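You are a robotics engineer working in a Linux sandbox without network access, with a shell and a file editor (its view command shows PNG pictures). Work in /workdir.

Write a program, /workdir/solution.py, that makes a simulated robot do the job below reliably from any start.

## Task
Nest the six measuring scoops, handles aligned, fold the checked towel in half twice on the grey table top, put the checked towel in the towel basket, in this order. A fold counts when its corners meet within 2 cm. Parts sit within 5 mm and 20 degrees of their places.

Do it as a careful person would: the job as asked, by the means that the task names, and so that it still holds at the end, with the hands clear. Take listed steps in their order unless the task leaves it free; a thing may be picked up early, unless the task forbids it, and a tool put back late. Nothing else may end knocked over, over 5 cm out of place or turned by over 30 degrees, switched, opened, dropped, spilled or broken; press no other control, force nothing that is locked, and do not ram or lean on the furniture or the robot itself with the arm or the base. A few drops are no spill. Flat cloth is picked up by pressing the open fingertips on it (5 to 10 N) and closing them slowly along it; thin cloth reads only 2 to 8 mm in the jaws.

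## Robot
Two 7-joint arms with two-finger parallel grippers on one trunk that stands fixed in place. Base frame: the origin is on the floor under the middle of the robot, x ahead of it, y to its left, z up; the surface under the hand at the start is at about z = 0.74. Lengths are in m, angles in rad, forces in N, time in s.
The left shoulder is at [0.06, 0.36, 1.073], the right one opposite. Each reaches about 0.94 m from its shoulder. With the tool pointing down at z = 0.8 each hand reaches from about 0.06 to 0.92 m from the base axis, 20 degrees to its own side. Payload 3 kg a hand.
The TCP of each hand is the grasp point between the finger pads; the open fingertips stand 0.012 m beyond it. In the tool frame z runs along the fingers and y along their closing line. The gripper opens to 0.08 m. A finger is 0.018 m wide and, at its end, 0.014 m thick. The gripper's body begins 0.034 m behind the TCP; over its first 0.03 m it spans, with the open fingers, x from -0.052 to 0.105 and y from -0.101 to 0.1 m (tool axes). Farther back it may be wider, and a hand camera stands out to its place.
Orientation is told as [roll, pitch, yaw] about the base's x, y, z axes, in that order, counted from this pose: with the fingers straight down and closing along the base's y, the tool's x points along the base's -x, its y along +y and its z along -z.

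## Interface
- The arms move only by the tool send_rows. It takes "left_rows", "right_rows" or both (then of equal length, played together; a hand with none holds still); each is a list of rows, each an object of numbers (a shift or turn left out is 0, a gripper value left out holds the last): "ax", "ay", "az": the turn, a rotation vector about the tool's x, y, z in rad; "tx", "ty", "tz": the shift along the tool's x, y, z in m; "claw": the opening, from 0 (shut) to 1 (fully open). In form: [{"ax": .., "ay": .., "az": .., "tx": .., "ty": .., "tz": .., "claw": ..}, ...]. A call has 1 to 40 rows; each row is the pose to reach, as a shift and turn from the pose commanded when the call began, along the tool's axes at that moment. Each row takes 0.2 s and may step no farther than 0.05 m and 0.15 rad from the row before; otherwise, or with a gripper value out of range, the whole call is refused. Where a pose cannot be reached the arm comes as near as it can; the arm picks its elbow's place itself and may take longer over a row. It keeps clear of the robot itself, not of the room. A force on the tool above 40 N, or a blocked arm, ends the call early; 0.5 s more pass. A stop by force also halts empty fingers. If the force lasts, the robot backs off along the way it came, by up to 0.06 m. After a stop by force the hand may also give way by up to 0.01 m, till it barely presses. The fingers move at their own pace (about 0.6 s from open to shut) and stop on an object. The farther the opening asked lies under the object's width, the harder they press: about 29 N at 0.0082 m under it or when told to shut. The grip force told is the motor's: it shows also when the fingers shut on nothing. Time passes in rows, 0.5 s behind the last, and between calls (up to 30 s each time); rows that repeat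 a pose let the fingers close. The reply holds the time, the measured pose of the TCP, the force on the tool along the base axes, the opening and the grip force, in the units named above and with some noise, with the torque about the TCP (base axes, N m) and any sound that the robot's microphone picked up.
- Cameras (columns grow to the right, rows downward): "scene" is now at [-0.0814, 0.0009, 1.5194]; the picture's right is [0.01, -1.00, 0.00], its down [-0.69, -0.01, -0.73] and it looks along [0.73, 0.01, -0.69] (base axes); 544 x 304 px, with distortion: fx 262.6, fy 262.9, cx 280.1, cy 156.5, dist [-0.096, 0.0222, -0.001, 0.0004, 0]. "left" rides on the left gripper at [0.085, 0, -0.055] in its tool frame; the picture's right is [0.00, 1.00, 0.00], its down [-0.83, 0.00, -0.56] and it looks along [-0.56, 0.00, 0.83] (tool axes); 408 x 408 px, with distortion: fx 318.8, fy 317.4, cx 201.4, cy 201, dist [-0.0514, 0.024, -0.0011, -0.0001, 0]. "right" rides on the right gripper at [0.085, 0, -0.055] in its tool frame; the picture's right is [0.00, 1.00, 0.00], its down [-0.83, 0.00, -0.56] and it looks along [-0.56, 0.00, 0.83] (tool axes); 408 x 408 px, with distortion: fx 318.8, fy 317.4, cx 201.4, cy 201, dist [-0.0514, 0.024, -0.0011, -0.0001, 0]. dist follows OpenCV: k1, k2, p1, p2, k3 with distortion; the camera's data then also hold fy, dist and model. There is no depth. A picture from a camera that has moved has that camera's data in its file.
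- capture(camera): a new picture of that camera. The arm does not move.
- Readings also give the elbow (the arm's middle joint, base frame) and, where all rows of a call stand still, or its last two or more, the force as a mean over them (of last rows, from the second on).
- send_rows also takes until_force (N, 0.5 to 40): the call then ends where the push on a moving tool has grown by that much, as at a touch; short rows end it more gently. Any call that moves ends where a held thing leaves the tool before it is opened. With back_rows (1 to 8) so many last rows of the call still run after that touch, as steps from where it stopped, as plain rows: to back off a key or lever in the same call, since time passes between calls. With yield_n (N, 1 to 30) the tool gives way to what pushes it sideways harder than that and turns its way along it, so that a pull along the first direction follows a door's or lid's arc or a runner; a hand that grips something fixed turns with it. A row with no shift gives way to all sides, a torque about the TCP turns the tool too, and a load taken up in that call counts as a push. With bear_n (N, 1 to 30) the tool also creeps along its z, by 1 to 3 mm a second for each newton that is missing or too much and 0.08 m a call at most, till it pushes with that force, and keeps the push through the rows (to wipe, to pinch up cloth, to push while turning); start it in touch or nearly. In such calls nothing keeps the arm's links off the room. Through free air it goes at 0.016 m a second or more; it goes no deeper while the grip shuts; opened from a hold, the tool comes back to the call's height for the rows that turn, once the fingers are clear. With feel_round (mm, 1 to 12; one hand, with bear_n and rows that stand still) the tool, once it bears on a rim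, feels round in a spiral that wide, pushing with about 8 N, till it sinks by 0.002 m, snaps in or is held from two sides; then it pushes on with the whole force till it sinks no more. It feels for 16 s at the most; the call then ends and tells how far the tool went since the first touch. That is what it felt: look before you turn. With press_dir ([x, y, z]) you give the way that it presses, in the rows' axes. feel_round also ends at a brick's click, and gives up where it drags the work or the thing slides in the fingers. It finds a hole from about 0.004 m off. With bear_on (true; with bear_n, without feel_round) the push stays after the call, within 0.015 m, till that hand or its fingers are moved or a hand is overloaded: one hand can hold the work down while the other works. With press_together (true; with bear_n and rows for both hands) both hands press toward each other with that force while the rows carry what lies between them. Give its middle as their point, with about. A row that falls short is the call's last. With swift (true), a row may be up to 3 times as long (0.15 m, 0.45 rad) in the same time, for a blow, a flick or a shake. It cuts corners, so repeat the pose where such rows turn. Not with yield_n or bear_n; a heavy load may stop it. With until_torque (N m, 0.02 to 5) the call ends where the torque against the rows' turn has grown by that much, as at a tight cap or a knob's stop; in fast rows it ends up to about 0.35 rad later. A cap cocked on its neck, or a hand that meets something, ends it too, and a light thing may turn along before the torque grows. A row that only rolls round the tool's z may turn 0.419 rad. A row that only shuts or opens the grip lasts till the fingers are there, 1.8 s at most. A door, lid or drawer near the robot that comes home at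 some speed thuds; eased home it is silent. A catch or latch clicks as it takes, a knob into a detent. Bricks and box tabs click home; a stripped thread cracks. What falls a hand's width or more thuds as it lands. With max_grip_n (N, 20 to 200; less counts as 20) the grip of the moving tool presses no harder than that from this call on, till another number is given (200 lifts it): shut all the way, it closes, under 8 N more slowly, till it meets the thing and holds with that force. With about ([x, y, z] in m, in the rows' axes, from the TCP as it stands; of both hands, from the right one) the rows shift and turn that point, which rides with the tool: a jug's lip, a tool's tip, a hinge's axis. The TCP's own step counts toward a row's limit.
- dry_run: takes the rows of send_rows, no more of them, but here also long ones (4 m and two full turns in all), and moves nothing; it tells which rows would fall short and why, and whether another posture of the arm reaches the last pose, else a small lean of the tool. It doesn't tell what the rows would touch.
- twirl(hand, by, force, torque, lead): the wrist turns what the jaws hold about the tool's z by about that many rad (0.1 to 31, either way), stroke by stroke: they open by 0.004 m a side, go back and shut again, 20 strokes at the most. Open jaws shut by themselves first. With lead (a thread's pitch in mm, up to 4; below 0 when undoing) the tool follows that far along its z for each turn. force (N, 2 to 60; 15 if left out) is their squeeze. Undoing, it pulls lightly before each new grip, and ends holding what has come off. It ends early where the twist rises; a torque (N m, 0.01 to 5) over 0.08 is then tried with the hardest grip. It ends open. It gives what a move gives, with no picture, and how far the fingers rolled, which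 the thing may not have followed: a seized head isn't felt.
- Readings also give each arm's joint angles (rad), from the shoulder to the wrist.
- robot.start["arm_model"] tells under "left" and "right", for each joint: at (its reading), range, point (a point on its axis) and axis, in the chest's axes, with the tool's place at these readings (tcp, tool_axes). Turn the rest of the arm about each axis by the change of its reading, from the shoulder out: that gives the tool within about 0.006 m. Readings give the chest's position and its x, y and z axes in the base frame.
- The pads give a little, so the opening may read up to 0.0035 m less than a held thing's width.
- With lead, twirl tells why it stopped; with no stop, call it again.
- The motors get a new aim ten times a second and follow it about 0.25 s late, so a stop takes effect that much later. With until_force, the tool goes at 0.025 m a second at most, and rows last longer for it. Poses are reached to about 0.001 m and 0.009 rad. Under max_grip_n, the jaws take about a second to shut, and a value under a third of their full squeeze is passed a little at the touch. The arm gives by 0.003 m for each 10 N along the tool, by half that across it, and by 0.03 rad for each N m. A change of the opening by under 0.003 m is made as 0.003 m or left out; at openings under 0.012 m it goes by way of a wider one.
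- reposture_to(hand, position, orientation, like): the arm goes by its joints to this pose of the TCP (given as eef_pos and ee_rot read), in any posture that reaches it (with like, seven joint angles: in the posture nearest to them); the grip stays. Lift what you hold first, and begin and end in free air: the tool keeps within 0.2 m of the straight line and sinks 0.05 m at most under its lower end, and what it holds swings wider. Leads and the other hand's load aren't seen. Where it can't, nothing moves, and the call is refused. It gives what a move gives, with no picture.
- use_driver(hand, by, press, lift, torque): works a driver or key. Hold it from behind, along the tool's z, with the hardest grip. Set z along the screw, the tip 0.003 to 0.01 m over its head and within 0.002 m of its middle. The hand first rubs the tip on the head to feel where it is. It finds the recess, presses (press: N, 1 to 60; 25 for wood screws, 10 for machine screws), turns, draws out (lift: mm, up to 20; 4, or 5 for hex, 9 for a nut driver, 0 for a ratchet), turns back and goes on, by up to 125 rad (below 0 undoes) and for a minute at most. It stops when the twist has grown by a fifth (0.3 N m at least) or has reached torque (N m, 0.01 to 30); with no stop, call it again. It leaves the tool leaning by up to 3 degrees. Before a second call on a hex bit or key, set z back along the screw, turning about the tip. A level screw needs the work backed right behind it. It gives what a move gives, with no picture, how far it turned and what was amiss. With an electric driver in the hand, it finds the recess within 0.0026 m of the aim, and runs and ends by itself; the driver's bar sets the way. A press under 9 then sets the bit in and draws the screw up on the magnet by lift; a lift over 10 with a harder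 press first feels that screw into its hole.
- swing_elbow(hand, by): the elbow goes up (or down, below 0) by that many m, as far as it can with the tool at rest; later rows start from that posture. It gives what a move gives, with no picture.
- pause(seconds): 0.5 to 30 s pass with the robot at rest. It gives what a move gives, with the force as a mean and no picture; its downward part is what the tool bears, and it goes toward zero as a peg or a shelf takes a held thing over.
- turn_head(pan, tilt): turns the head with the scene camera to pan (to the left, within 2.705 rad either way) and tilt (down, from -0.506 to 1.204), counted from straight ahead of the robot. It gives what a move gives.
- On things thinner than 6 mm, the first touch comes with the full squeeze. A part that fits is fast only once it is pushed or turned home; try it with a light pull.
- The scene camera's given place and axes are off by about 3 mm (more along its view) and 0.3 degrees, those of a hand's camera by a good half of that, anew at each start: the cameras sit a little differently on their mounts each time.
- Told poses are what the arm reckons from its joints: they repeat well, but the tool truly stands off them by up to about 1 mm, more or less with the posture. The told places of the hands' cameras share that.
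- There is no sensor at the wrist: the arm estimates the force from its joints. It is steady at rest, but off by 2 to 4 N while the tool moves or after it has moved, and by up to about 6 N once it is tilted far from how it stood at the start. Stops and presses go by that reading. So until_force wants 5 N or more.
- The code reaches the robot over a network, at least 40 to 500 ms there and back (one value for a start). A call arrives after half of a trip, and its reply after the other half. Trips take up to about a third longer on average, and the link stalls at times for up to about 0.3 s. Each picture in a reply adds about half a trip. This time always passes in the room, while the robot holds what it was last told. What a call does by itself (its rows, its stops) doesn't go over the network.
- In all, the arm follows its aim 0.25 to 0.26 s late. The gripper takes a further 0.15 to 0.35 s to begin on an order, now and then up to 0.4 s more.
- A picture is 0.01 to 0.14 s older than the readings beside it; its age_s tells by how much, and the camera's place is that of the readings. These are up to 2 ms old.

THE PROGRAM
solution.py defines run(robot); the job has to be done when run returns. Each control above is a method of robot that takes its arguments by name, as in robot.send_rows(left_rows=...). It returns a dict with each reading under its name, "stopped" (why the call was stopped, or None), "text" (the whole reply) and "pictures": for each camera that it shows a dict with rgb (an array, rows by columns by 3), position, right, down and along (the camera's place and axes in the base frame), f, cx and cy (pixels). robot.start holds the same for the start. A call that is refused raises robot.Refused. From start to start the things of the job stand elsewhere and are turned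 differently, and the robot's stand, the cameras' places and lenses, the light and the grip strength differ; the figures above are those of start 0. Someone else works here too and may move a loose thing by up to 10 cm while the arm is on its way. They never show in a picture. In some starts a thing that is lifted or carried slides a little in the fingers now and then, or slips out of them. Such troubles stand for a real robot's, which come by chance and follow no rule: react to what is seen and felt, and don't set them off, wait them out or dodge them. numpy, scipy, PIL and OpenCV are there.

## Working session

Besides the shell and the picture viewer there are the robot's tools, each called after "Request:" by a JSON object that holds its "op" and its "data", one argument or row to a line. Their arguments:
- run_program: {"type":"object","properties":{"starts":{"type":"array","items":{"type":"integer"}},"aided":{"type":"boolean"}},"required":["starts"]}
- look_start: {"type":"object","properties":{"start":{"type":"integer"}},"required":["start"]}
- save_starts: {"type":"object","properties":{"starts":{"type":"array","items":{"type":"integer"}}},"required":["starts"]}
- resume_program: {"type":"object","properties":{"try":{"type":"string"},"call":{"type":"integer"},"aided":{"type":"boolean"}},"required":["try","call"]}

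Start 0 reads:
clock: 0.0
left_eef_pos: [0.4762, 0.2614, 1.0292]
left_ee_rot: [0.0, 0.0, -0.002]
left_force: [0.0, 0.0, 0.0]
left_torque: [0.0, 0.0, 0.0]
left_grip_width: 0.0799
left_gripper_force: 0.1
left_joint angles: [0.101, -0.312, 0.127, 2.52, 0.049, 0.932, 0.194]
left_elbow: [0.0399, 0.351, 1.399]
right_eef_pos: [0.5698, -0.1527, 1.0682]
right_ee_rot: [0.0, -0.002, -0.002]
right_force: [0.0, 0.0, 0.0]
right_torque: [0.0, 0.0, 0.0]
right_grip_width: 0.0799
right_gripper_force: 0.1
right_joint angles: [0.314, 0.01, 0.072, 2.063, -0.002, 1.065, 0.389]
right_elbow: [0.14, -0.328, 1.3879]
chest position: [0.0, 0.0001, 1.073]
chest axes: [[1.0, -0.0004, 0.0], [0.0004, 1.0, 0.0], [0.0, 0.0, 1.0]]
head pan, tilt: [0.01, 0.756]
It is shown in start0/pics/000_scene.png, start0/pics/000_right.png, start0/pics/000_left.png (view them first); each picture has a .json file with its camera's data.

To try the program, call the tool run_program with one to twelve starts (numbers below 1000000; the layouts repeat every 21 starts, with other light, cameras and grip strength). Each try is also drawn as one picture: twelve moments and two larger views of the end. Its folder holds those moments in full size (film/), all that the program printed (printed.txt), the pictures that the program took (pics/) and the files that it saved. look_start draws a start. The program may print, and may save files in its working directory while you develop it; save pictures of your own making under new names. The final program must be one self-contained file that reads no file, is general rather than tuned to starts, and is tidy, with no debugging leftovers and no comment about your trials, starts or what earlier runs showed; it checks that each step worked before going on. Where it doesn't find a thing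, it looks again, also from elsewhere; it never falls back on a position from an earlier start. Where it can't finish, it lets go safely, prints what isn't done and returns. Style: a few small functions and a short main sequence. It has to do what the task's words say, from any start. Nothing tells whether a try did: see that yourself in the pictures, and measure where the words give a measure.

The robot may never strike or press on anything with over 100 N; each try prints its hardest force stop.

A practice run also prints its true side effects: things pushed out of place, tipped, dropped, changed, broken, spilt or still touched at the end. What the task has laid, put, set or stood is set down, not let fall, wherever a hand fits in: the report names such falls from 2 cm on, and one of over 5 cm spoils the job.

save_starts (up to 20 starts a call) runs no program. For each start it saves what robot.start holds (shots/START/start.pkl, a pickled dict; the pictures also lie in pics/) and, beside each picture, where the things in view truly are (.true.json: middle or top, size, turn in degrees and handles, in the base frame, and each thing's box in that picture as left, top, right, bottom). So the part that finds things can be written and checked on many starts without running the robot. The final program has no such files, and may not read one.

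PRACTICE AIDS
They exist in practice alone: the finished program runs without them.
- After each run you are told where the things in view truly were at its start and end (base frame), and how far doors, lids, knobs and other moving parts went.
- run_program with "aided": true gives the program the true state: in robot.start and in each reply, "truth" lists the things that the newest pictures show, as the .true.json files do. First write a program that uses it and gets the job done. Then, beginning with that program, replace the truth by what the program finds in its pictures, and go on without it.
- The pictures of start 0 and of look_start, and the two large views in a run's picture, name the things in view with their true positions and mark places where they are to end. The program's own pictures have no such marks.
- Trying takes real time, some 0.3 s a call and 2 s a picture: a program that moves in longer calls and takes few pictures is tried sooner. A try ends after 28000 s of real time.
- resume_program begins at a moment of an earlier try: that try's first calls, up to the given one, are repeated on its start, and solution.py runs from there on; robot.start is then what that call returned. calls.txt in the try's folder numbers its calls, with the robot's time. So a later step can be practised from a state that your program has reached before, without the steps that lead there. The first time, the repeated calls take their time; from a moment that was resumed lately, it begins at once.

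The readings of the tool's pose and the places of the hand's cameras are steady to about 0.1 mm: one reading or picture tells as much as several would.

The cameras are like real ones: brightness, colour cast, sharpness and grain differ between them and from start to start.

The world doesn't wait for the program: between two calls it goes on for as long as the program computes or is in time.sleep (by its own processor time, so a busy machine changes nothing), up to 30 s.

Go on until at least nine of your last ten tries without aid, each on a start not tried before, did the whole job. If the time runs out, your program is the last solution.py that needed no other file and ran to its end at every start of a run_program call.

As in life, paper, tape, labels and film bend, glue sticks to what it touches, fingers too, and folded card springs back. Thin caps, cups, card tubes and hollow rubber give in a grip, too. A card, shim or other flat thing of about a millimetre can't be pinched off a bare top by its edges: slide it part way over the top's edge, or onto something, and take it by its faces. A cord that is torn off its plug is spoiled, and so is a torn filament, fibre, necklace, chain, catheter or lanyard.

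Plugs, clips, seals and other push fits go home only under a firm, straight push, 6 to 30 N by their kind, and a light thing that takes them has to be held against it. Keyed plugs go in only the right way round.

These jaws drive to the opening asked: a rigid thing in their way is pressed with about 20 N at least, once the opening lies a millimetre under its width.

```bash
cd /workdir; ls -laR . | head -50; cat start0/pics/*.json; nproc; free -g; python3 -c "import cv2, scipy, numpy; print(cv2.__version__, scipy.__version__, numpy.__version__)"; pip list 2>/dev/null | head -80
```

```text
.:
total 16
drwxr-xr-x  4 agent agent 4096 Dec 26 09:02 .
drwxr-xr-x 22 root  root  4096 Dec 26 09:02 ..
drwxr-xr-x  2 agent agent 4096 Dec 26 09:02 pics
drwxr-xr-x  3 agent agent 4096 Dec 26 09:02 start0

./pics:
total 8
drwxr-xr-x 2 agent agent 4096 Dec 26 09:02 .
drwxr-xr-x 4 agent agent 4096 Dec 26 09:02 ..

./start0:
total 12
drwxr-xr-x 3 agent agent 4096 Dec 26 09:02 .
drwxr-xr-x 4 agent agent 4096 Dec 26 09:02 ..
drwxr-xr-x 2 agent agent 4096 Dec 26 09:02 pics

./start0/pics:
total 672
drwxr-xr-x 2 agent agent   4096 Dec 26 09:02 .
drwxr-xr-x 3 agent agent   4096 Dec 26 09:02 ..
-rw-r--r-- 1 agent agent    273 Jan  1  1970 000_left.json
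-rw-r--r-- 1 agent agent 215310 Jan  1  1970 000_left.png
-rw-r--r-- 1 agent agent    275 Jan  1  1970 000_right.json
-rw-r--r-- 1 agent agent 212195 Jan  1  1970 000_right.png
-rw-r--r-- 1 agent agent    275 Jan  1  1970 000_scene.json
-rw-r--r-- 1 agent agent 236870 Jan  1  1970 000_scene.png
{"position": [0.3913, 0.2623, 1.084], "right": [-0.0005, 1.0, 0.0004], "down": [0.8271, 0.0002, 0.5622], "along": [0.5622, 0.0006, -0.8271], "f": 318.8, "cx": 201.4, "cy": 201.0, "fy": 317.4, "dist": [-0.0514, 0.024, -0.0011, -0.0001, 0], "model": "radial", "age_s": 0.033}{"position": [0.4853, -0.1526, 1.1225], "right": [-0.0002, 1.0, 0.001], "down": [0.8257, -0.0004, 0.5641], "along": [0.5641, 0.0009, -0.8257], "f": 318.8, "cx": 201.4, "cy": 201.0, "fy": 317.4, "dist": [-0.0514, 0.024, -0.0011, -0.0001, 0], "model": "radial", "age_s": 0.022}{"position": [-0.0814, 0.0009, 1.5194], "right": [0.0102, -0.9999, 0.0], "down": [-0.6862, -0.007, -0.7274], "along": [0.7274, 0.0074, -0.6862], "f": 262.6, "cx": 280.1, "cy": 156.5, "fy": 262.9, "dist": [-0.096, 0.0222, -0.001, 0.0004, 0], "model": "radial", "age_s": 0.045}2
               total        used        free      shared  buff/cache   available
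Mem:               3           0           3           0           0           3
Swap:              0           0           0
4.12.0 1.16.1 2.3.5
```

View /workdir/start0/pics/000_scene.png

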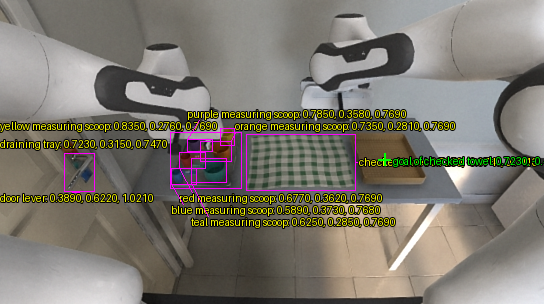

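View /workdir/start0/pics/000_right.png

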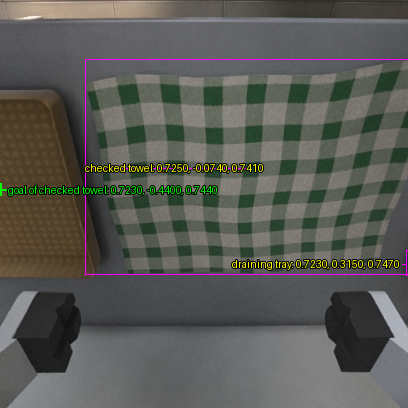

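View /workdir/start0/pics/000_left.png

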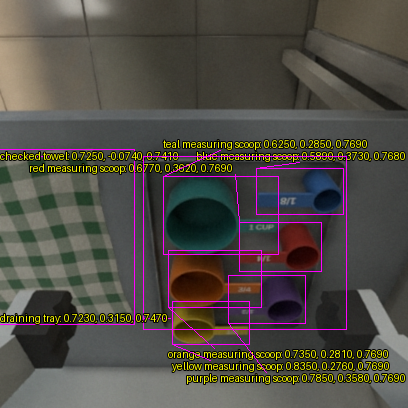

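Request:
{"op": "save_starts", "data": {
  "starts": [0,1,2,3,4,5,6,7,8,9,10,11,12,13,14,15,16,17,18,19]
}}

```text
shots/0: start.pkl, pics/000_scene.true.json, pics/000_right.true.json, pics/000_left.true.json
shots/1: start.pkl, pics/000_scene.true.json, pics/000_right.true.json, pics/000_left.true.json
shots/2: start.pkl, pics/000_scene.true.json, pics/000_right.true.json, pics/000_left.true.json
shots/3: start.pkl, pics/000_scene.true.json, pics/000_right.true.json, pics/000_left.true.json
shots/4: start.pkl, pics/000_scene.true.json, pics/000_right.true.json, pics/000_left.true.json
shots/5: start.pkl, pics/000_scene.true.json, pics/000_right.true.json, pics/000_left.true.json
shots/6: start.pkl, pics/000_scene.true.json, pics/000_right.true.json, pics/000_left.true.json
shots/7: start.pkl, pics/000_scene.true.json, pics/000_right.true.json, pics/000_left.true.json
shots/8: start.pkl, pics/000_scene.true.json, pics/000_right.true.json, pics/000_left.true.json
shots/9: start.pkl, pics/000_scene.true.json, pics/000_right.true.json, pics/000_left.true.json
shots/10: start.pkl, pics/000_scene.true.json, pics/000_right.true.json, pics/000_left.true.json
shots/11: start.pkl, pics/000_scene.true.json, pics/000_right.true.json, pics/000_left.true.json
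shots/12: start.pkl, pics/000_scene.true.json, pics/000_right.true.json, pics/000_left.true.json
shots/13: start.pkl, pics/000_scene.true.json, pics/000_right.true.json, pics/000_left.true.json
shots/14: start.pkl, pics/000_scene.true.json, pics/000_right.true.json, pics/000_left.true.json
shots/15: start.pkl, pics/000_scene.true.json, pics/000_right.true.json, pics/000_left.true.json
shots/16: start.pkl, pics/000_scene.true.json, pics/000_right.true.json, pics/000_left.true.json
shots/17: start.pkl, pics/000_scene.true.json, pics/000_right.true.json, pics/000_left.true.json
shots/18: start.pkl, pics/000_scene.true.json, pics/000_right.true.json, pics/000_left.true.json
shots/19: start.pkl, pics/000_scene.true.json, pics/000_right.true.json, pics/000_left.true.json
```

Request:
{"op": "look_start", "data": {
  "start": 1
}}

```text
clock: 0.0
left_eef_pos: [0.4907, 0.2857, 1.0174]
left_ee_rot: [0.0, 0.0, 0.0]
left_force: [0.0, 0.0, 0.0]
left_torque: [0.0, 0.0, 0.0]
left_grip_width: 0.0799
left_gripper_force: 0.1
left_joint angles: [0.066, -0.265, 0.103, 2.508, 0.035, 0.897, 0.143]
left_elbow: [0.0561, 0.3519, 1.3989]
right_eef_pos: [0.5758, -0.1532, 1.071]
right_ee_rot: [0.0, 0.0, -0.002]
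right_force: [0.0, 0.0, 0.0]
right_torque: [0.0, 0.0, 0.0]
right_grip_width: 0.0799
right_gripper_force: 0.0
right_joint angles: [0.307, 0.026, 0.075, 2.039, -0.002, 1.079, 0.384]
right_elbow: [0.144, -0.3269, 1.3869]
chest position: [-0.0002, -0.0001, 1.0731]
chest axes: [[1.0, -0.0004, 0.0], [0.0004, 1.0, 0.0], [0.0, 0.0, 1.0]]
head pan, tilt: [0.066, 0.78]
pictures: runs/002_start1/pics/000_scene.png, runs/002_start1/pics/000_right.png, runs/002_start1/pics/000_left.png
```

Request:
{"op": "save_starts", "data": {
  "starts": [20,21,22,23,24,25,26,27,28,29,30,31,32,33,34,35,36,37,38,39]
}}

```text
shots/20: start.pkl, pics/000_scene.true.json, pics/000_right.true.json, pics/000_left.true.json
shots/21: start.pkl, pics/000_scene.true.json, pics/000_right.true.json, pics/000_left.true.json
shots/22: start.pkl, pics/000_scene.true.json, pics/000_right.true.json, pics/000_left.true.json
shots/23: start.pkl, pics/000_scene.true.json, pics/000_right.true.json, pics/000_left.true.json
shots/24: start.pkl, pics/000_scene.true.json, pics/000_right.true.json, pics/000_left.true.json
shots/25: start.pkl, pics/000_scene.true.json, pics/000_right.true.json, pics/000_left.true.json
shots/26: start.pkl, pics/000_scene.true.json, pics/000_right.true.json, pics/000_left.true.json
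shots/27: start.pkl, pics/000_scene.true.json, pics/000_right.true.json, pics/000_left.true.json
shots/28: start.pkl, pics/000_scene.true.json, pics/000_right.true.json, pics/000_left.true.json
shots/29: start.pkl, pics/000_scene.true.json, pics/000_right.true.json, pics/000_left.true.json
shots/30: start.pkl, pics/000_scene.true.json, pics/000_right.true.json, pics/000_left.true.json
shots/31: start.pkl, pics/000_scene.true.json, pics/000_right.true.json, pics/000_left.true.json
shots/32: start.pkl, pics/000_scene.true.json, pics/000_right.true.json, pics/000_left.true.json
shots/33: start.pkl, pics/000_scene.true.json, pics/000_right.true.json, pics/000_left.true.json
shots/34: start.pkl, pics/000_scene.true.json, pics/000_right.true.json, pics/000_left.true.json
shots/35: start.pkl, pics/000_scene.true.json, pics/000_right.true.json, pics/000_left.true.json
shots/36: start.pkl, pics/000_scene.true.json, pics/000_right.true.json, pics/000_left.true.json
shots/37: start.pkl, pics/000_scene.true.json, pics/000_right.true.json, pics/000_left.true.json
shots/38: start.pkl, pics/000_scene.true.json, pics/000_right.true.json, pics/000_left.true.json
shots/39: start.pkl, pics/000_scene.true.json, pics/000_right.true.json, pics/000_left.true.json
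```

```bash
cd /workdir; ls shots/0 shots/0/pics; cat shots/0/pics/000_scene.true.json; echo; cat shots/0/pics/000_left.true.json; python3 -c "
import pickle
d=pickle.load(open('shots/0/start.pkl','rb'))
for k,v in d.items():
    if k=='pictures':
        for c,p in v.items(): print(c,{a:(b if a!='rgb' else b.shape) for a,b in p.items()})
    else: print(k,repr(v))
"
```

```text
shots/0:
pics
start.pkl

shots/0/pics:
000_left.json
000_left.png
000_left.true.json
000_right.json
000_right.png
000_right.true.json
000_scene.json
000_scene.png
000_scene.true.json
{"time_s": 0.0, "things": [{"name": "orange measuring scoop", "centre": [0.735, 0.281, 0.769], "size": [0.126, 0.078, 0.05], "yaw": 90.0, "tilt": 0, "foot_top_z": [0.744, 0.794], "box": [200, 141, 231, 161]}, {"name": "yellow measuring scoop", "centre": [0.835, 0.276, 0.769], "size": [0.118, 0.067, 0.05], "yaw": 90.0, "tilt": 0, "foot_top_z": [0.744, 0.794], "box": [220, 128, 234, 145]}, {"name": "purple measuring scoop", "centre": [0.785, 0.358, 0.769], "size": [0.111, 0.057, 0.049], "yaw": -90.0, "tilt": 0, "foot_top_z": [0.744, 0.793], "box": [187, 139, 212, 151]}, {"name": "red measuring scoop", "centre": [0.677, 0.362, 0.769], "size": [0.103, 0.046, 0.049], "yaw": -90.0, "tilt": 0, "foot_top_z": [0.744, 0.793], "box": [179, 152, 205, 168]}, {"name": "blue measuring scoop", "centre": [0.589, 0.373, 0.768], "size": [0.096, 0.036, 0.049], "yaw": -90.0, "tilt": 0, "foot_top_z": [0.744, 0.793], "box": [171, 168, 196, 184]}, {"name": "checked towel", "centre": [0.725, -0.074, 0.741], "corners": [[0.577, -0.287, 0.741], [0.893, -0.277, 0.741], [0.866, 0.145, 0.742], [0.55, 0.135, 0.741]], "top_z": 0.743, "own_corners": [[0.55, 0.135, 0.741], [0.577, -0.287, 0.741], [0.893, -0.277, 0.741], [0.866, 0.145, 0.742]], "lies_open":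 1.0, "box": [246, 134, 355, 190]}, {"name": "grey table top", "top": [0.78, -0.06, 0.74], "size": [1.26, 0.515], "yaw": -90.0}, {"name": "towel basket", "top": [0.723, -0.44, 0.744], "size": [0.244, 0.274], "yaw": -90.0}, {"name": "teal measuring scoop", "centre": [0.625, 0.285, 0.769], "size": [0.133, 0.088, 0.05], "yaw": 90.0, "tilt": 0, "foot_top_z": [0.744, 0.794], "box": [191, 158, 226, 182]}, {"name": "door lever", "centre": [0.389, 0.622, 1.021], "handles": [[0.358, 0.544, 1.022]], "moves": "turns", "axis": [0.0, -1.0, 0.0], "pivot": [0.428, 0.602, 1.02], "now": -0.0, "shut_open": [0.0, 40.0], "box": [64, 153, 94, 191]}, {"name": "draining tray", "centre": [0.723, 0.315, 0.747], "size": [0.24, 0.33, 0.014], "yaw": -90.0, "tilt": 0, "foot_top_z": [0.74, 0.754], "box": [170, 132, 241, 188]}]}
{"time_s": 0.0, "things": [{"name": "orange measuring scoop", "centre": [0.735, 0.281, 0.769], "size": [0.126, 0.078, 0.05], "yaw": 90.0, "tilt": 0, "foot_top_z": [0.744, 0.794], "box": [168, 250, 261, 307]}, {"name": "yellow measuring scoop", "centre": [0.835, 0.276, 0.769], "size": [0.118, 0.067, 0.05], "yaw": 90.0, "tilt": 0, "foot_top_z": [0.744, 0.794], "box": [172, 301, 249, 344]}, {"name": "purple measuring scoop", "centre": [0.785, 0.358, 0.769], "size": [0.111, 0.057, 0.049], "yaw": -90.0, "tilt": 0, "foot_top_z": [0.744, 0.793], "box": [228, 275, 305, 323]}, {"name": "red measuring scoop", "centre": [0.677, 0.362, 0.769], "size": [0.103, 0.046, 0.049], "yaw": -90.0, "tilt": 0, "foot_top_z": [0.744, 0.793], "box": [239, 222, 321, 271]}, {"name": "blue measuring scoop", "centre": [0.589, 0.373, 0.768], "size": [0.096, 0.036, 0.049], "yaw": -90.0, "tilt": 0, "foot_top_z": [0.744, 0.793], "box": [256, 168, 343, 214]}, {"name": "checked towel", "centre": [0.725, -0.074, 0.741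], "corners": [[0.577, -0.287, 0.741], [0.893, -0.277, 0.741], [0.866, 0.145, 0.742], [0.55, 0.135, 0.741]], "top_z": 0.743, "own_corners": [[0.55, 0.135, 0.741], [0.577, -0.287, 0.741], [0.893, -0.277, 0.741], [0.866, 0.145, 0.742]], "lies_open": 1.0, "box": [-11, 149, 134, 324]}, {"name": "grey table top", "top": [0.78, -0.06, 0.74], "size": [1.26, 0.515], "yaw": -90.0}, {"name": "towel basket", "top": [0.723, -0.44, 0.744], "size": [0.244, 0.274], "yaw": -90.0}, {"name": "teal measuring scoop", "centre": [0.625, 0.285, 0.769], "size": [0.133, 0.088, 0.05], "yaw": 90.0, "tilt": 0, "foot_top_z": [0.744, 0.794], "box": [163, 176, 278, 254]}, {"name": "door lever", "centre": [0.389, 0.622, 1.021], "handles": [[0.358, 0.544, 1.022]], "moves": "turns", "axis": [0.0, -1.0, 0.0], "pivot": [0.428, 0.602, 1.02], "now": -0.0, "shut_open": [0.0, 40.0]}, {"name": "draining tray", "centre": [0.723, 0.315, 0.747], "size": [0.24, 0.33, 0.014], "yaw": -90.0, "tilt": 0, "foot_top_z": [0.74, 0.754], "box": [143, 156, 346, 329]}]}stopped None
text 'clock: 0.0\nleft_eef_pos: [0.4762, 0.2614, 1.0292]\nleft_ee_rot: [0.0, 0.0, -0.002]\nleft_force: [0.0, 0.0, 0.0]\nleft_torque: [0.0, 0.0, 0.0]\nleft_grip_width: 0.0799\nleft_gripper_force: 0.1\nleft_joint angles: [0.101, -0.312, 0.127, 2.52, 0.049, 0.932, 0.194]\nleft_elbow: [0.0399, 0.351, 1.399]\nright_eef_pos: [0.5698, -0.1527, 1.0682]\nright_ee_rot: [0.0, -0.002, -0.002]\nright_force: [0.0, 0.0, 0.0]\nright_torque: [0.0, 0.0, 0.0]\nright_grip_width: 0.0799\nright_gripper_force: 0.1\nright_joint angles: [0.314, 0.01, 0.072, 2.063, -0.002, 1.065, 0.389]\nright_elbow: [0.14, -0.328, 1.3879]\nchest position: [0.0, 0.0001, 1.073]\nchest axes: [[1.0, -0.0004, 0.0], [0.0004, 1.0, 0.0], [0.0, 0.0, 1.0]]\nhead pan, tilt: [0.01, 0.756]'
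clock 0.0
left_eef_pos [0.4762, 0.2614, 1.0292]
left_ee_rot [0.0, 0.0, -0.002]
left_force [0.0, 0.0, 0.0]
left_torque [0.0, 0.0, 0.0]
left_grip_width 0.0799
left_gripper_force 0.1
left_joint angles [0.101, -0.312, 0.127, 2.52, 0.049, 0.932, 0.194]
left_elbow [0.0399, 0.351, 1.399]
right_eef_pos [0.5698, -0.1527, 1.0682]
right_ee_rot [0.0, -0.002, -0.002]
right_force [0.0, 0.0, 0.0]
right_torque [0.0, 0.0, 0.0]
right_grip_width 0.0799
right_gripper_force 0.1
right_joint angles [0.314, 0.01, 0.072, 2.063, -0.002, 1.065, 0.389]
right_elbow [0.14, -0.328, 1.3879]
chest position [0.0, 0.0001, 1.073]
chest axes [[1.0, -0.0004, 0.0], [0.0004, 1.0, 0.0], [0.0, 0.0, 1.0]]
head pan, tilt [0.01, 0.756]
scene {'position': array([-8.1400e-02,  9.0000e-04,  1.5194e+00]), 'right': array([ 0.0102, -0.9999,  0.    ]), 'down': array([-0.6862, -0.007 , -0.7274]), 'along': array([ 0.7274,  0.0074, -0.6862]), 'f': 262.6, 'cx': 280.1, 'cy': 156.5, 'fy': 262.9, 'dist': array([-0.096 ,  0.0222, -0.001 ,  0.0004,  0.    ]), 'model': 'radial', 'age_s': 0.045, 'rgb': (304, 544, 3)}
right {'position': array([ 0.4853, -0.1526,  1.1225]), 'right': array([-2.e-04,  1.e+00,  1.e-03]), 'down': array([ 8.257e-01, -4.000e-04,  5.641e-01]), 'along': array([ 0.5641,  0.0009, -0.8257]), 'f': 318.8, 'cx': 201.4, 'cy': 201.0, 'fy': 317.4, 'dist': array([-0.0514,  0.024 , -0.0011, -0.0001,  0.    ]), 'model': 'radial', 'age_s': 0.022, 'rgb': (408, 408, 3)}
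left {'position': array([0.3913, 0.2623, 1.084 ]), 'right': array([-5.e-04,  1.e+00,  4.e-04]), 'down': array([8.271e-01, 2.000e-04, 5.622e-01]), 'along': array([ 5.622e-01,  6.000e-04, -8.271e-01]), 'f': 318.8, 'cx': 201.4, 'cy': 201.0, 'fy': 317.4, 'dist': array([-0.0514,  0.024 , -0.0011, -0.0001,  0.    ]), 'model': 'radial', 'age_s': 0.033, 'rgb': (408, 408, 3)}
arm_model {'left': {'at': [0.10193, -0.31189, 0.12741, 2.51973, 0.04869, 0.93218, 0.19338], 'range': [[-2.86234, 2.86234], [-1.72788, 1.72788], [-2.86234, 2.86234], [0.10472, 3.03687], [-2.86234, 2.86234], [-0.57596, 3.12414], [-3.64774, 2.07694]], 'point': [[0.06, 0.36, 0.0], [0.06, 0.36, 0.0], [-0.0365, 0.3699, 0.3008], [0.04, 0.3515, 0.3259], [0.3899, 0.2786, 0.163], [0.3899, 0.2786, 0.163], [0.4762, 0.2616, 0.056]], 'axis': [[0.0, 0.0, -1.0], [0.1017, 0.9948, 0.0], [0.3052, -0.0312, -0.9518], [0.2213, 0.9744, 0.039], [-0.7876, 0.155, 0.5963], [0.193, 0.9812, -0.0001], [0.0003, 0.0, 1.0]], 'slides': [False, False, False, False, False, False, False], 'tcp': [0.4761, 0.2616, -0.044], 'tool_axes': [[-1.0, 0.0008, 0.0003], [0.0008, 1.0, 0.0], [-0.0003, 0.0, -1.0]]}, 'right': {'at': [0.31486, 0.011, 0.07191, 2.0635, -0.00122, 1.06465, 0.38868], 'range': [[-2.86234, 2.86234], [-1.72788, 1.72788], [-2.86234, 2.86234], [0.10472, 3.03687], [-2.86234, 2.86234], [-0.57596, 3.12414], [-3.64774, 2.07694]], 'point': [[0.06, -0.36, 0.0], [0.06, -0.36, 0.0], [0.0633, -0.3589, 0.316], [0.1397, -0.3278, 0.3151], [0.488, -0.1858, 0.202], [0.488, -0.1858, 0.202], [0.5697, -0.1525, 0.0952]], 'axis': [[0.0, 0.0, 1.0], [-0.3097, 0.9508, 0.0], [0.0105, 0.0034, 0.9999], [-0.3773, 0.9261, 0.0008], [0.8109, 0.3308, -0.4827], [-0.3779, 0.9259, -0.0003], [0.0023, 0.0006, -1.0]], 'slides': [False, False, False, False, False, False, False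], 'tcp': [0.57, -0.1524, -0.0048], 'tool_axes': [[-1.0, 0.0011, -0.0023], [0.0011, 1.0, 0.0006], [0.0023, 0.0006, -1.0]]}}
```

```bash
cd /workdir; mkdir -p dev; cat > dev/list.py <<'E'
import json,sys,pickle
for s in range(0,24):
    th={}
    for c in ['scene','left','right']:
        for t in json.load(open(f'shots/{s}/pics/000_{c}.true.json'))['things']:
            th[t['name']]=t
    d=pickle.load(open(f'shots/{s}/start.pkl','rb'))
    print('== start',s, d['left_eef_pos'],d['right_eef_pos'],d['head pan, tilt'])
    for n,t in sorted(th.items(), key=lambda k:('scoop' not in k[0], -k[1].get('size',[0])[0])):
        if 'corners' in t: print('  ',n,t['centre'],[c[:2] for c in t['own_corners']],t['top_z'])
        else: print('  ',n[:14],t.get('centre',t.get('top')),t.get('size'),t.get('yaw'))
E
python3 dev/list.py
```

```text
== start 0 [0.4762, 0.2614, 1.0292] [0.5698, -0.1527, 1.0682] [0.01, 0.756]
   teal measuring [0.625, 0.285, 0.769] [0.133, 0.088, 0.05] 90.0
   orange measuri [0.735, 0.281, 0.769] [0.126, 0.078, 0.05] 90.0
   yellow measuri [0.835, 0.276, 0.769] [0.118, 0.067, 0.05] 90.0
   purple measuri [0.785, 0.358, 0.769] [0.111, 0.057, 0.049] -90.0
   red measuring  [0.677, 0.362, 0.769] [0.103, 0.046, 0.049] -90.0
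   blue measuring [0.589, 0.373, 0.768] [0.096, 0.036, 0.049] -90.0
   grey table top [0.78, -0.06, 0.74] [1.26, 0.515] -90.0
   towel basket [0.723, -0.44, 0.744] [0.244, 0.274] -90.0
   draining tray [0.723, 0.315, 0.747] [0.24, 0.33, 0.014] -90.0
   checked towel [0.725, -0.074, 0.741] [[0.55, 0.135], [0.577, -0.287], [0.893, -0.277], [0.866, 0.145]] 0.743
   door lever [0.389, 0.622, 1.021] None None
== start 1 [0.4907, 0.2857, 1.0174] [0.5758, -0.1532, 1.071] [0.066, 0.78]
   teal measuring [0.625, 0.235, 0.769] [0.133, 0.088, 0.05] 90.0
   orange measuri [0.735, 0.231, 0.769] [0.126, 0.078, 0.05] 90.0
   yellow measuri [0.835, 0.226, 0.769] [0.118, 0.067, 0.05] 90.0
   purple measuri [0.785, 0.308, 0.769] [0.111, 0.057, 0.049] -90.0
   red measuring  [0.677, 0.312, 0.769] [0.103, 0.046, 0.049] -90.0
   blue measuring [0.589, 0.323, 0.768] [0.096, 0.036, 0.049] -90.0
   grey table top [0.78, -0.11, 0.74] [1.26, 0.515] -90.0
   towel basket [0.723, -0.49, 0.744] [0.244, 0.274] -90.0
   draining tray [0.723, 0.265, 0.747] [0.24, 0.33, 0.014] -90.0
   checked towel [0.723, -0.104, 0.741] [[0.556, 0.112], [0.567, -0.311], [0.883, -0.314], [0.872, 0.11]] 0.743
   door lever [0.389, 0.572, 1.021] None None
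== start 2 [0.6202, 0.2949, 1.0283] [0.5663, -0.1588, 1.0674] [0.012, 0.759]
   teal measuring [0.625, 0.235, 0.769] [0.133, 0.088, 0.05] 90.0
   orange measuri [0.735, 0.231, 0.769] [0.126, 0.078, 0.05] 90.0
   yellow measuri [0.835, 0.226, 0.769] [0.118, 0.067, 0.05] 90.0
   purple measuri [0.785, 0.308, 0.769] [0.111, 0.057, 0.049] -90.0
   red measuring  [0.677, 0.312, 0.769] [0.103, 0.046, 0.049] -90.0
   blue measuring [0.589, 0.323, 0.768] [0.096, 0.036, 0.049] -90.0
   grey table top [0.78, -0.11, 0.74] [1.26, 0.515] -90.0
   towel basket [0.723, -0.49, 0.744] [0.244, 0.274] -90.0
   draining tray [0.723, 0.265, 0.747] [0.24, 0.33, 0.014] -90.0
   checked towel [0.782, -0.121, 0.741] [[0.616, 0.095], [0.626, -0.328], [0.942, -0.331], [0.932, 0.092]] 0.743
   door lever [0.389, 0.572, 1.021] None None
== start 3 [0.4798, 0.2867, 0.9917] [0.524, -0.1438, 1.0271] [-0.056, 0.805]
   teal measuring [0.625, 0.285, 0.769] [0.133, 0.088, 0.05] 90.0
   orange measuri [0.735, 0.281, 0.769] [0.126, 0.078, 0.05] 90.0
   yellow measuri [0.835, 0.276, 0.769] [0.118, 0.067, 0.05] 90.0
   purple measuri [0.785, 0.358, 0.769] [0.111, 0.057, 0.049] -90.0
   red measuring  [0.677, 0.362, 0.769] [0.103, 0.046, 0.049] -90.0
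   blue measuring [0.589, 0.373, 0.768] [0.096, 0.036, 0.049] -90.0
   grey table top [0.78, -0.06, 0.74] [1.26, 0.515] -90.0
   towel basket [0.723, -0.44, 0.744] [0.244, 0.274] -90.0
   draining tray [0.723, 0.315, 0.747] [0.24, 0.33, 0.014] -90.0
   checked towel [0.726, -0.04, 0.741] [[0.548, 0.167], [0.581, -0.255], [0.897, -0.241], [0.864, 0.181]] 0.743
   door lever [0.389, 0.622, 1.021] None None
== start 4 [0.4718, 0.2777, 1.0308] [0.5672, -0.1565, 1.0215] [0.002, 0.789]
   teal measuring [0.625, 0.235, 0.769] [0.133, 0.088, 0.05] 90.0
   orange measuri [0.735, 0.231, 0.769] [0.126, 0.078, 0.05] 90.0
   yellow measuri [0.835, 0.226, 0.769] [0.118, 0.067, 0.05] 90.0
   purple measuri [0.785, 0.308, 0.769] [0.111, 0.057, 0.049] -90.0
   red measuring  [0.677, 0.312, 0.769] [0.103, 0.046, 0.049] -90.0
   blue measuring [0.589, 0.323, 0.768] [0.096, 0.036, 0.049] -90.0
   grey table top [0.78, -0.11, 0.74] [1.26, 0.515] -90.0
   towel basket [0.723, -0.49, 0.744] [0.244, 0.274] -90.0
   draining tray [0.723, 0.265, 0.747] [0.24, 0.33, 0.014] -90.0
   checked towel [0.704, -0.132, 0.741] [[0.529, 0.077], [0.556, -0.345], [0.872, -0.335], [0.845, 0.087]] 0.743
   door lever [0.389, 0.572, 1.021] None None
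== start 5 [0.5391, 0.4027, 1.0677] [0.5619, -0.1114, 1.0761] [-0.019, 0.754]
   teal measuring [0.625, 0.285, 0.769] [0.133, 0.088, 0.05] 90.0
   orange measuri [0.735, 0.281, 0.769] [0.126, 0.078, 0.05] 90.0
   yellow measuri [0.835, 0.276, 0.769] [0.118, 0.067, 0.05] 90.0
   purple measuri [0.785, 0.358, 0.769] [0.111, 0.057, 0.049] -90.0
   red measuring  [0.677, 0.362, 0.769] [0.103, 0.046, 0.049] -90.0
   blue measuring [0.589, 0.373, 0.768] [0.096, 0.036, 0.049] -90.0
   grey table top [0.78, -0.06, 0.74] [1.26, 0.515] -90.0
   towel basket [0.723, -0.44, 0.744] [0.244, 0.274] -90.0
   draining tray [0.723, 0.315, 0.747] [0.24, 0.33, 0.014] -90.0
   checked towel [0.777, -0.064, 0.741] [[0.618, 0.157], [0.614, -0.266], [0.93, -0.279], [0.933, 0.145]] 0.743
   door lever [0.389, 0.622, 1.021] None None
== start 6 [0.4289, 0.3873, 1.0487] [0.5056, -0.12, 1.0723] [-0.049, 0.787]
   teal measuring [0.625, 0.335, 0.769] [0.133, 0.088, 0.05] 90.0
   orange measuri [0.735, 0.331, 0.769] [0.126, 0.078, 0.05] 90.0
   yellow measuri [0.835, 0.326, 0.769] [0.118, 0.067, 0.05] 90.0
   purple measuri [0.785, 0.408, 0.769] [0.111, 0.057, 0.049] -90.0
   red measuring  [0.677, 0.412, 0.769] [0.103, 0.046, 0.049] -90.0
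   blue measuring [0.589, 0.423, 0.768] [0.096, 0.036, 0.049] -90.0
   grey table top [0.78, -0.01, 0.74] [1.26, 0.515] -90.0
   towel basket [0.723, -0.39, 0.744] [0.244, 0.274] -90.0
   draining tray [0.723, 0.365, 0.747] [0.24, 0.33, 0.014] -90.0
   checked towel [0.699, -0.012, 0.741] [[0.515, 0.189], [0.561, -0.232], [0.876, -0.207], [0.83, 0.213]] 0.743
   door lever [0.389, 0.672, 1.021] None None
   door [0.1, 0.672, 0.999] None None
== start 7 [0.4893, 0.3574, 1.0624] [0.5955, -0.1129, 1.0152] [-0.072, 0.78]
   teal measuring [0.625, 0.386, 0.769] [0.133, 0.088, 0.05] 90.0
   orange measuri [0.735, 0.381, 0.769] [0.126, 0.078, 0.05] 90.0
   yellow measuri [0.835, 0.377, 0.769] [0.118, 0.067, 0.05] 90.0
   purple measuri [0.785, 0.458, 0.769] [0.111, 0.057, 0.049] -90.0
   red measuring  [0.677, 0.462, 0.769] [0.103, 0.046, 0.049] -90.0
   blue measuring [0.589, 0.473, 0.768] [0.096, 0.036, 0.049] -90.0
   grey table top [0.78, 0.04, 0.74] [1.26, 0.515] -90.0
   towel basket [0.723, -0.34, 0.76] [0.25, 0.28, 0.04] -90.0
   draining tray [0.723, 0.415, 0.747] [0.24, 0.33, 0.014] -90.0
   checked towel [0.706, 0.058, 0.741] [[0.524, 0.261], [0.566, -0.16], [0.881, -0.139], [0.839, 0.282]] 0.743
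   door lever [0.389, 0.722, 1.021] None None
== start 8 [0.4966, 0.4101, 1.0943] [0.659, -0.1189, 0.9933] [-0.075, 0.789]
   teal measuring [0.625, 0.386, 0.769] [0.133, 0.088, 0.05] 90.0
   orange measuri [0.735, 0.381, 0.769] [0.126, 0.078, 0.05] 90.0
   yellow measuri [0.835, 0.377, 0.769] [0.118, 0.067, 0.05] 90.0
   purple measuri [0.785, 0.458, 0.769] [0.111, 0.057, 0.049] -90.0
   red measuring  [0.677, 0.462, 0.769] [0.103, 0.046, 0.049] -90.0
   blue measuring [0.589, 0.473, 0.768] [0.096, 0.036, 0.049] -90.0
   grey table top [0.78, 0.04, 0.74] [1.26, 0.515] -90.0
   towel basket [0.723, -0.34, 0.76] [0.25, 0.28, 0.04] -90.0
   draining tray [0.723, 0.415, 0.747] [0.24, 0.33, 0.014] -90.0
   checked towel [0.767, 0.025, 0.741] [[0.6, 0.241], [0.611, -0.182], [0.927, -0.184], [0.916, 0.239]] 0.743
   door lever [0.389, 0.722, 1.021] None None
== start 9 [0.5078, 0.4461, 0.9994] [0.6031, -0.1396, 0.9982] [-0.066, 0.791]
   teal measuring [0.625, 0.335, 0.769] [0.133, 0.088, 0.05] 90.0
   orange measuri [0.735, 0.331, 0.769] [0.126, 0.078, 0.05] 90.0
   yellow measuri [0.835, 0.326, 0.769] [0.118, 0.067, 0.05] 90.0
   purple measuri [0.785, 0.408, 0.769] [0.111, 0.057, 0.049] -90.0
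   red measuring  [0.677, 0.412, 0.769] [0.103, 0.046, 0.049] -90.0
   blue measuring [0.589, 0.423, 0.768] [0.096, 0.036, 0.049] -90.0
   grey table top [0.78, -0.01, 0.74] [1.26, 0.515] -90.0
   towel basket [0.723, -0.39, 0.76] [0.25, 0.28, 0.04] -90.0
   draining tray [0.723, 0.365, 0.747] [0.24, 0.33, 0.014] -90.0
   checked towel [0.691, 0.009, 0.741] [[0.515, 0.217], [0.544, -0.205], [0.86, -0.193], [0.831, 0.229]] 0.743
   door lever [0.389, 0.672, 1.021] None None
== start 10 [0.5075, 0.3426, 1.0027] [0.6642, -0.1444, 1.0025] [0.063, 0.784]
   teal measuring [0.625, 0.236, 0.769] [0.133, 0.088, 0.05] 90.0
   orange measuri [0.735, 0.231, 0.769] [0.126, 0.078, 0.05] 90.0
   yellow measuri [0.835, 0.227, 0.769] [0.118, 0.067, 0.05] 90.0
   purple measuri [0.785, 0.308, 0.769] [0.111, 0.057, 0.049] -90.0
   red measuring  [0.677, 0.312, 0.769] [0.103, 0.046, 0.049] -90.0
   blue measuring [0.589, 0.323, 0.768] [0.096, 0.036, 0.049] -90.0
   grey table top [0.78, -0.11, 0.74] [1.26, 0.515] -90.0
   towel basket [0.723, -0.49, 0.76] [0.25, 0.28, 0.04] -90.0
   draining tray [0.723, 0.265, 0.747] [0.24, 0.33, 0.014] -90.0
   checked towel [0.696, -0.115, 0.741] [[0.52, 0.094], [0.549, -0.329], [0.865, -0.317], [0.836, 0.105]] 0.743
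   door lever [0.389, 0.572, 1.021] None None
== start 11 [0.4912, 0.2467, 1.022] [0.5552, -0.1255, 1.0453] [0.023, 0.77]
   teal measuring [0.625, 0.235, 0.769] [0.133, 0.088, 0.05] 90.0
   orange measuri [0.735, 0.231, 0.769] [0.126, 0.078, 0.05] 90.0
   yellow measuri [0.835, 0.226, 0.769] [0.118, 0.067, 0.05] 90.0
   purple measuri [0.785, 0.308, 0.769] [0.111, 0.057, 0.049] -90.0
   red measuring  [0.677, 0.312, 0.769] [0.103, 0.046, 0.049] -90.0
   blue measuring [0.589, 0.323, 0.768] [0.096, 0.036, 0.049] -90.0
   grey table top [0.78, -0.11, 0.74] [1.26, 0.515] -90.0
   towel basket [0.723, -0.49, 0.744] [0.244, 0.274] -90.0
   draining tray [0.723, 0.265, 0.747] [0.24, 0.33, 0.014] -90.0
   checked towel [0.709, -0.113, 0.741] [[0.544, 0.104], [0.551, -0.319], [0.868, -0.324], [0.86, 0.099]] 0.743
   door lever [0.389, 0.572, 1.021] None None
== start 12 [0.4382, 0.2998, 1.0338] [0.5015, -0.1234, 1.0545] [0.014, 0.763]
   teal measuring [0.625, 0.235, 0.769] [0.133, 0.088, 0.05] 90.0
   orange measuri [0.735, 0.231, 0.769] [0.126, 0.078, 0.05] 90.0
   yellow measuri [0.835, 0.226, 0.769] [0.118, 0.067, 0.05] 90.0
   purple measuri [0.785, 0.308, 0.769] [0.111, 0.057, 0.049] -90.0
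   red measuring  [0.677, 0.312, 0.769] [0.103, 0.046, 0.049] -90.0
   blue measuring [0.589, 0.323, 0.768] [0.096, 0.036, 0.049] -90.0
   grey table top [0.78, -0.11, 0.74] [1.26, 0.515] -90.0
   towel basket [0.723, -0.49, 0.744] [0.244, 0.274] -90.0
   draining tray [0.723, 0.265, 0.747] [0.24, 0.33, 0.014] -90.0
   checked towel [0.718, -0.133, 0.741] [[0.541, 0.075], [0.572, -0.348], [0.888, -0.335], [0.857, 0.087]] 0.743
   door lever [0.389, 0.572, 1.021] None None
   door [0.1, 0.572, 0.999] None None
== start 13 [0.5915, 0.3144, 1.029] [0.4056, -0.0617, 1.0709] [0.035, 0.754]
   teal measuring [0.625, 0.286, 0.769] [0.133, 0.088, 0.05] 90.0
   orange measuri [0.735, 0.281, 0.769] [0.126, 0.078, 0.05] 90.0
   yellow measuri [0.835, 0.277, 0.769] [0.118, 0.067, 0.05] 90.0
   purple measuri [0.785, 0.358, 0.769] [0.111, 0.057, 0.049] -90.0
   red measuring  [0.677, 0.362, 0.769] [0.103, 0.046, 0.049] -90.0
   blue measuring [0.589, 0.373, 0.768] [0.096, 0.036, 0.049] -90.0
   grey table top [0.78, -0.06, 0.74] [1.26, 0.515] -90.0
   towel basket [0.723, -0.44, 0.744] [0.244, 0.274] -90.0
   draining tray [0.723, 0.315, 0.747] [0.24, 0.33, 0.014] -90.0
   checked towel [0.713, -0.083, 0.741] [[0.537, 0.126], [0.566, -0.297], [0.882, -0.285], [0.853, 0.137]] 0.743
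   door lever [0.389, 0.622, 1.021] None None
== start 14 [0.5003, 0.3614, 1.0991] [0.5526, -0.1388, 1.0057] [-0.044, 0.784]
   teal measuring [0.625, 0.285, 0.769] [0.133, 0.088, 0.05] 90.0
   orange measuri [0.735, 0.281, 0.769] [0.126, 0.078, 0.05] 90.0
   yellow measuri [0.835, 0.276, 0.769] [0.118, 0.067, 0.05] 90.0
   purple measuri [0.785, 0.358, 0.769] [0.111, 0.057, 0.049] -90.0
   red measuring  [0.677, 0.362, 0.769] [0.103, 0.046, 0.049] -90.0
   blue measuring [0.589, 0.373, 0.768] [0.096, 0.036, 0.049] -90.0
   grey table top [0.78, -0.06, 0.74] [1.26, 0.515] -90.0
   towel basket [0.723, -0.44, 0.76] [0.25, 0.28, 0.04] -90.0
   draining tray [0.723, 0.315, 0.747] [0.24, 0.33, 0.014] -90.0
   checked towel [0.716, -0.063, 0.741] [[0.54, 0.145], [0.57, -0.277], [0.886, -0.265], [0.856, 0.157]] 0.743
   door lever [0.389, 0.622, 1.021] None None
== start 15 [0.5978, 0.3628, 1.0679] [0.505, -0.1217, 1.0974] [-0.031, 0.792]
   teal measuring [0.625, 0.286, 0.769] [0.133, 0.088, 0.05] 90.0
   orange measuri [0.735, 0.281, 0.769] [0.126, 0.078, 0.05] 90.0
   yellow measuri [0.835, 0.277, 0.769] [0.118, 0.067, 0.05] 90.0
   purple measuri [0.785, 0.358, 0.769] [0.111, 0.057, 0.049] -90.0
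   red measuring  [0.677, 0.362, 0.769] [0.103, 0.046, 0.049] -90.0
   blue measuring [0.589, 0.373, 0.768] [0.096, 0.036, 0.049] -90.0
   grey table top [0.78, -0.06, 0.74] [1.26, 0.515] -90.0
   towel basket [0.723, -0.44, 0.744] [0.244, 0.274] -90.0
   draining tray [0.723, 0.315, 0.747] [0.24, 0.33, 0.014] -90.0
   checked towel [0.733, -0.043, 0.741] [[0.551, 0.16], [0.592, -0.261], [0.908, -0.24], [0.867, 0.181]] 0.743
   door lever [0.389, 0.622, 1.021] None None
== start 16 [0.4821, 0.3745, 1.0237] [0.502, -0.159, 1.0186] [0.04, 0.764]
   teal measuring [0.625, 0.285, 0.769] [0.133, 0.088, 0.05] 90.0
   orange measuri [0.735, 0.281, 0.769] [0.126, 0.078, 0.05] 90.0
   yellow measuri [0.835, 0.276, 0.769] [0.118, 0.067, 0.05] 90.0
   purple measuri [0.785, 0.358, 0.769] [0.111, 0.057, 0.049] -90.0
   red measuring  [0.677, 0.362, 0.769] [0.103, 0.046, 0.049] -90.0
   blue measuring [0.589, 0.373, 0.768] [0.096, 0.036, 0.049] -90.0
   grey table top [0.78, -0.06, 0.74] [1.26, 0.515] -90.0
   towel basket [0.723, -0.44, 0.76] [0.25, 0.28, 0.04] -90.0
   draining tray [0.723, 0.315, 0.747] [0.24, 0.33, 0.014] -90.0
   checked towel [0.732, -0.063, 0.741] [[0.587, 0.168], [0.557, -0.254], [0.871, -0.287], [0.902, 0.135]] 0.743
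   door lever [0.389, 0.622, 1.021] None None
== start 17 [0.4219, 0.4178, 1.0306] [0.6566, -0.0471, 1.1009] [-0.049, 0.771]
   teal measuring [0.625, 0.386, 0.769] [0.133, 0.088, 0.05] 90.0
   orange measuri [0.735, 0.381, 0.769] [0.126, 0.078, 0.05] 90.0
   yellow measuri [0.835, 0.377, 0.769] [0.118, 0.067, 0.05] 90.0
   purple measuri [0.785, 0.458, 0.769] [0.111, 0.057, 0.049] -90.0
   red measuring  [0.677, 0.462, 0.769] [0.103, 0.046, 0.049] -90.0
   blue measuring [0.589, 0.473, 0.768] [0.096, 0.036, 0.049] -90.0
   grey table top [0.78, 0.04, 0.74] [1.26, 0.515] -90.0
   towel basket [0.723, -0.34, 0.744] [0.244, 0.274] -90.0
   draining tray [0.723, 0.415, 0.747] [0.24, 0.33, 0.014] -90.0
   checked towel [0.774, 0.058, 0.741] [[0.601, 0.269], [0.624, -0.153], [0.94, -0.147], [0.917, 0.276]] 0.743
   door lever [0.389, 0.722, 1.021] None None
   door [0.1, 0.722, 0.999] None None
== start 18 [0.5572, 0.3423, 1.0725] [0.5056, -0.1116, 1.0013] [-0.021, 0.787]
   teal measuring [0.625, 0.285, 0.769] [0.133, 0.088, 0.05] 90.0
   orange measuri [0.735, 0.281, 0.769] [0.126, 0.078, 0.05] 90.0
   yellow measuri [0.835, 0.276, 0.769] [0.118, 0.067, 0.05] 90.0
   purple measuri [0.785, 0.358, 0.769] [0.111, 0.057, 0.049] -90.0
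   red measuring  [0.677, 0.362, 0.769] [0.103, 0.046, 0.049] -90.0
   blue measuring [0.589, 0.373, 0.768] [0.096, 0.036, 0.049] -90.0
   grey table top [0.78, -0.06, 0.74] [1.26, 0.515] -90.0
   towel basket [0.723, -0.44, 0.744] [0.244, 0.274] -90.0
   draining tray [0.723, 0.315, 0.747] [0.24, 0.33, 0.014] -90.0
   checked towel [0.707, -0.066, 0.741] [[0.516, 0.128], [0.577, -0.291], [0.891, -0.255], [0.83, 0.164]] 0.743
   door lever [0.389, 0.622, 1.021] None None
== start 19 [0.4555, 0.286, 1.0199] [0.4795, -0.0752, 1.0021] [0.052, 0.747]
   teal measuring [0.625, 0.285, 0.769] [0.133, 0.088, 0.05] 90.0
   orange measuri [0.735, 0.281, 0.769] [0.126, 0.078, 0.05] 90.0
   yellow measuri [0.835, 0.276, 0.769] [0.118, 0.067, 0.05] 90.0
   purple measuri [0.785, 0.358, 0.769] [0.111, 0.057, 0.049] -90.0
   red measuring  [0.677, 0.362, 0.769] [0.103, 0.046, 0.049] -90.0
   blue measuring [0.589, 0.373, 0.768] [0.096, 0.036, 0.049] -90.0
   grey table top [0.78, -0.06, 0.74] [1.26, 0.515] -90.0
   towel basket [0.723, -0.44, 0.744] [0.244, 0.274] -90.0
   draining tray [0.723, 0.315, 0.747] [0.24, 0.33, 0.014] -90.0
   checked towel [0.765, -0.077, 0.741] [[0.599, 0.139], [0.609, -0.284], [0.925, -0.287], [0.915, 0.136]] 0.743
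   door lever [0.389, 0.622, 1.021] None None
== start 20 [0.4494, 0.3425, 1.0271] [0.4061, -0.0598, 1.0675] [-0.007, 0.768]
   teal measuring [0.625, 0.385, 0.769] [0.133, 0.088, 0.05] 90.0
   orange measuri [0.735, 0.381, 0.769] [0.126, 0.078, 0.05] 90.0
   yellow measuri [0.835, 0.376, 0.769] [0.118, 0.067, 0.05] 90.0
   purple measuri [0.785, 0.458, 0.769] [0.111, 0.057, 0.049] -90.0
   red measuring  [0.677, 0.462, 0.769] [0.103, 0.046, 0.049] -90.0
   blue measuring [0.589, 0.473, 0.768] [0.096, 0.036, 0.049] -90.0
   grey table top [0.781, 0.04, 0.74] [1.26, 0.515] -90.0
   towel basket [0.723, -0.34, 0.744] [0.244, 0.274] -90.0
   draining tray [0.723, 0.415, 0.747] [0.24, 0.33, 0.014] -90.0
   checked towel [0.748, 0.018, 0.741] [[0.574, 0.228], [0.599, -0.195], [0.916, -0.186], [0.89, 0.237]] 0.743
   door lever [0.389, 0.722, 1.021] None None
== start 21 [0.493, 0.3507, 0.9942] [0.4793, -0.0719, 1.001] [0.063, 0.785]
   teal measuring [0.625, 0.285, 0.769] [0.133, 0.088, 0.05] 90.0
   orange measuri [0.735, 0.281, 0.769] [0.126, 0.078, 0.05] 90.0
   yellow measuri [0.835, 0.276, 0.769] [0.118, 0.067, 0.05] 90.0
   purple measuri [0.785, 0.358, 0.769] [0.111, 0.057, 0.049] -90.0
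   red measuring  [0.677, 0.362, 0.769] [0.103, 0.046, 0.049] -90.0
   blue measuring [0.589, 0.373, 0.768] [0.096, 0.036, 0.049] -90.0
   grey table top [0.78, -0.06, 0.74] [1.26, 0.515] -90.0
   towel basket [0.723, -0.44, 0.744] [0.244, 0.274] -90.0
   draining tray [0.723, 0.315, 0.747] [0.24, 0.33, 0.014] -90.0
   checked towel [0.725, -0.074, 0.741] [[0.55, 0.135], [0.577, -0.287], [0.893, -0.277], [0.866, 0.145]] 0.743
   door lever [0.389, 0.622, 1.021] None None
== start 22 [0.4792, 0.2911, 1.006] [0.6778, -0.1674, 1.0633] [-0.019, 0.768]
   teal measuring [0.625, 0.235, 0.769] [0.133, 0.088, 0.05] 90.0
   orange measuri [0.735, 0.231, 0.769] [0.126, 0.078, 0.05] 90.0
   yellow measuri [0.835, 0.226, 0.769] [0.118, 0.067, 0.05] 90.0
   purple measuri [0.785, 0.308, 0.769] [0.111, 0.057, 0.049] -90.0
   red measuring  [0.677, 0.312, 0.769] [0.103, 0.046, 0.049] -90.0
   blue measuring [0.589, 0.323, 0.768] [0.096, 0.036, 0.049] -90.0
   grey table top [0.78, -0.11, 0.74] [1.26, 0.515] -90.0
   towel basket [0.723, -0.49, 0.744] [0.244, 0.274] -90.0
   draining tray [0.723, 0.265, 0.747] [0.24, 0.33, 0.014] -90.0
   checked towel [0.723, -0.104, 0.741] [[0.556, 0.112], [0.567, -0.311], [0.883, -0.314], [0.872, 0.11]] 0.743
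   door lever [0.389, 0.572, 1.021] None None
== start 23 [0.5955, 0.3099, 1.0644] [0.6791, -0.1534, 1.0737] [0.016, 0.777]
   teal measuring [0.625, 0.235, 0.769] [0.133, 0.088, 0.05] 90.0
   orange measuri [0.735, 0.231, 0.769] [0.126, 0.078, 0.05] 90.0
   yellow measuri [0.835, 0.226, 0.769] [0.118, 0.067, 0.05] 90.0
   purple measuri [0.785, 0.308, 0.769] [0.111, 0.057, 0.049] -90.0
   red measuring  [0.677, 0.312, 0.769] [0.103, 0.046, 0.049] -90.0
   blue measuring [0.589, 0.323, 0.768] [0.096, 0.036, 0.049] -90.0
   grey table top [0.78, -0.11, 0.74] [1.26, 0.515] -90.0
   towel basket [0.723, -0.49, 0.744] [0.244, 0.274] -90.0
   draining tray [0.723, 0.265, 0.747] [0.24, 0.33, 0.014] -90.0
   checked towel [0.782, -0.121, 0.741] [[0.616, 0.095], [0.626, -0.328], [0.942, -0.331], [0.932, 0.092]] 0.743
   door lever [0.389, 0.572, 1.021] None None
```

```bash
cd /workdir; python3 -c "
import pickle,numpy as np,cv2
for name,rng in (('a',range(0,12)),('b',range(12,24))):
    ims=[pickle.load(open(f'shots/{s}/start.pkl','rb'))['pictures']['scene']['rgb'] for s in rng]
    print([i.shape for i in ims])
    M=np.vstack([np.hstack(ims[i:i+3]) for i in range(0,12,3)])
    cv2.imwrite(f'dev/scenes_{name}.png',M[:,:,::-1])
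"
```

```text
[(304, 544, 3), (304, 544, 3), (304, 544, 3), (304, 544, 3), (304, 544, 3), (304, 544, 3), (304, 544, 3), (304, 544, 3), (304, 544, 3), (304, 544, 3), (304, 544, 3), (304, 544, 3)]
[(304, 544, 3), (304, 544, 3), (304, 544, 3), (304, 544, 3), (304, 544, 3), (304, 544, 3), (304, 544, 3), (304, 544, 3), (304, 544, 3), (304, 544, 3), (304, 544, 3), (304, 544, 3)]
```

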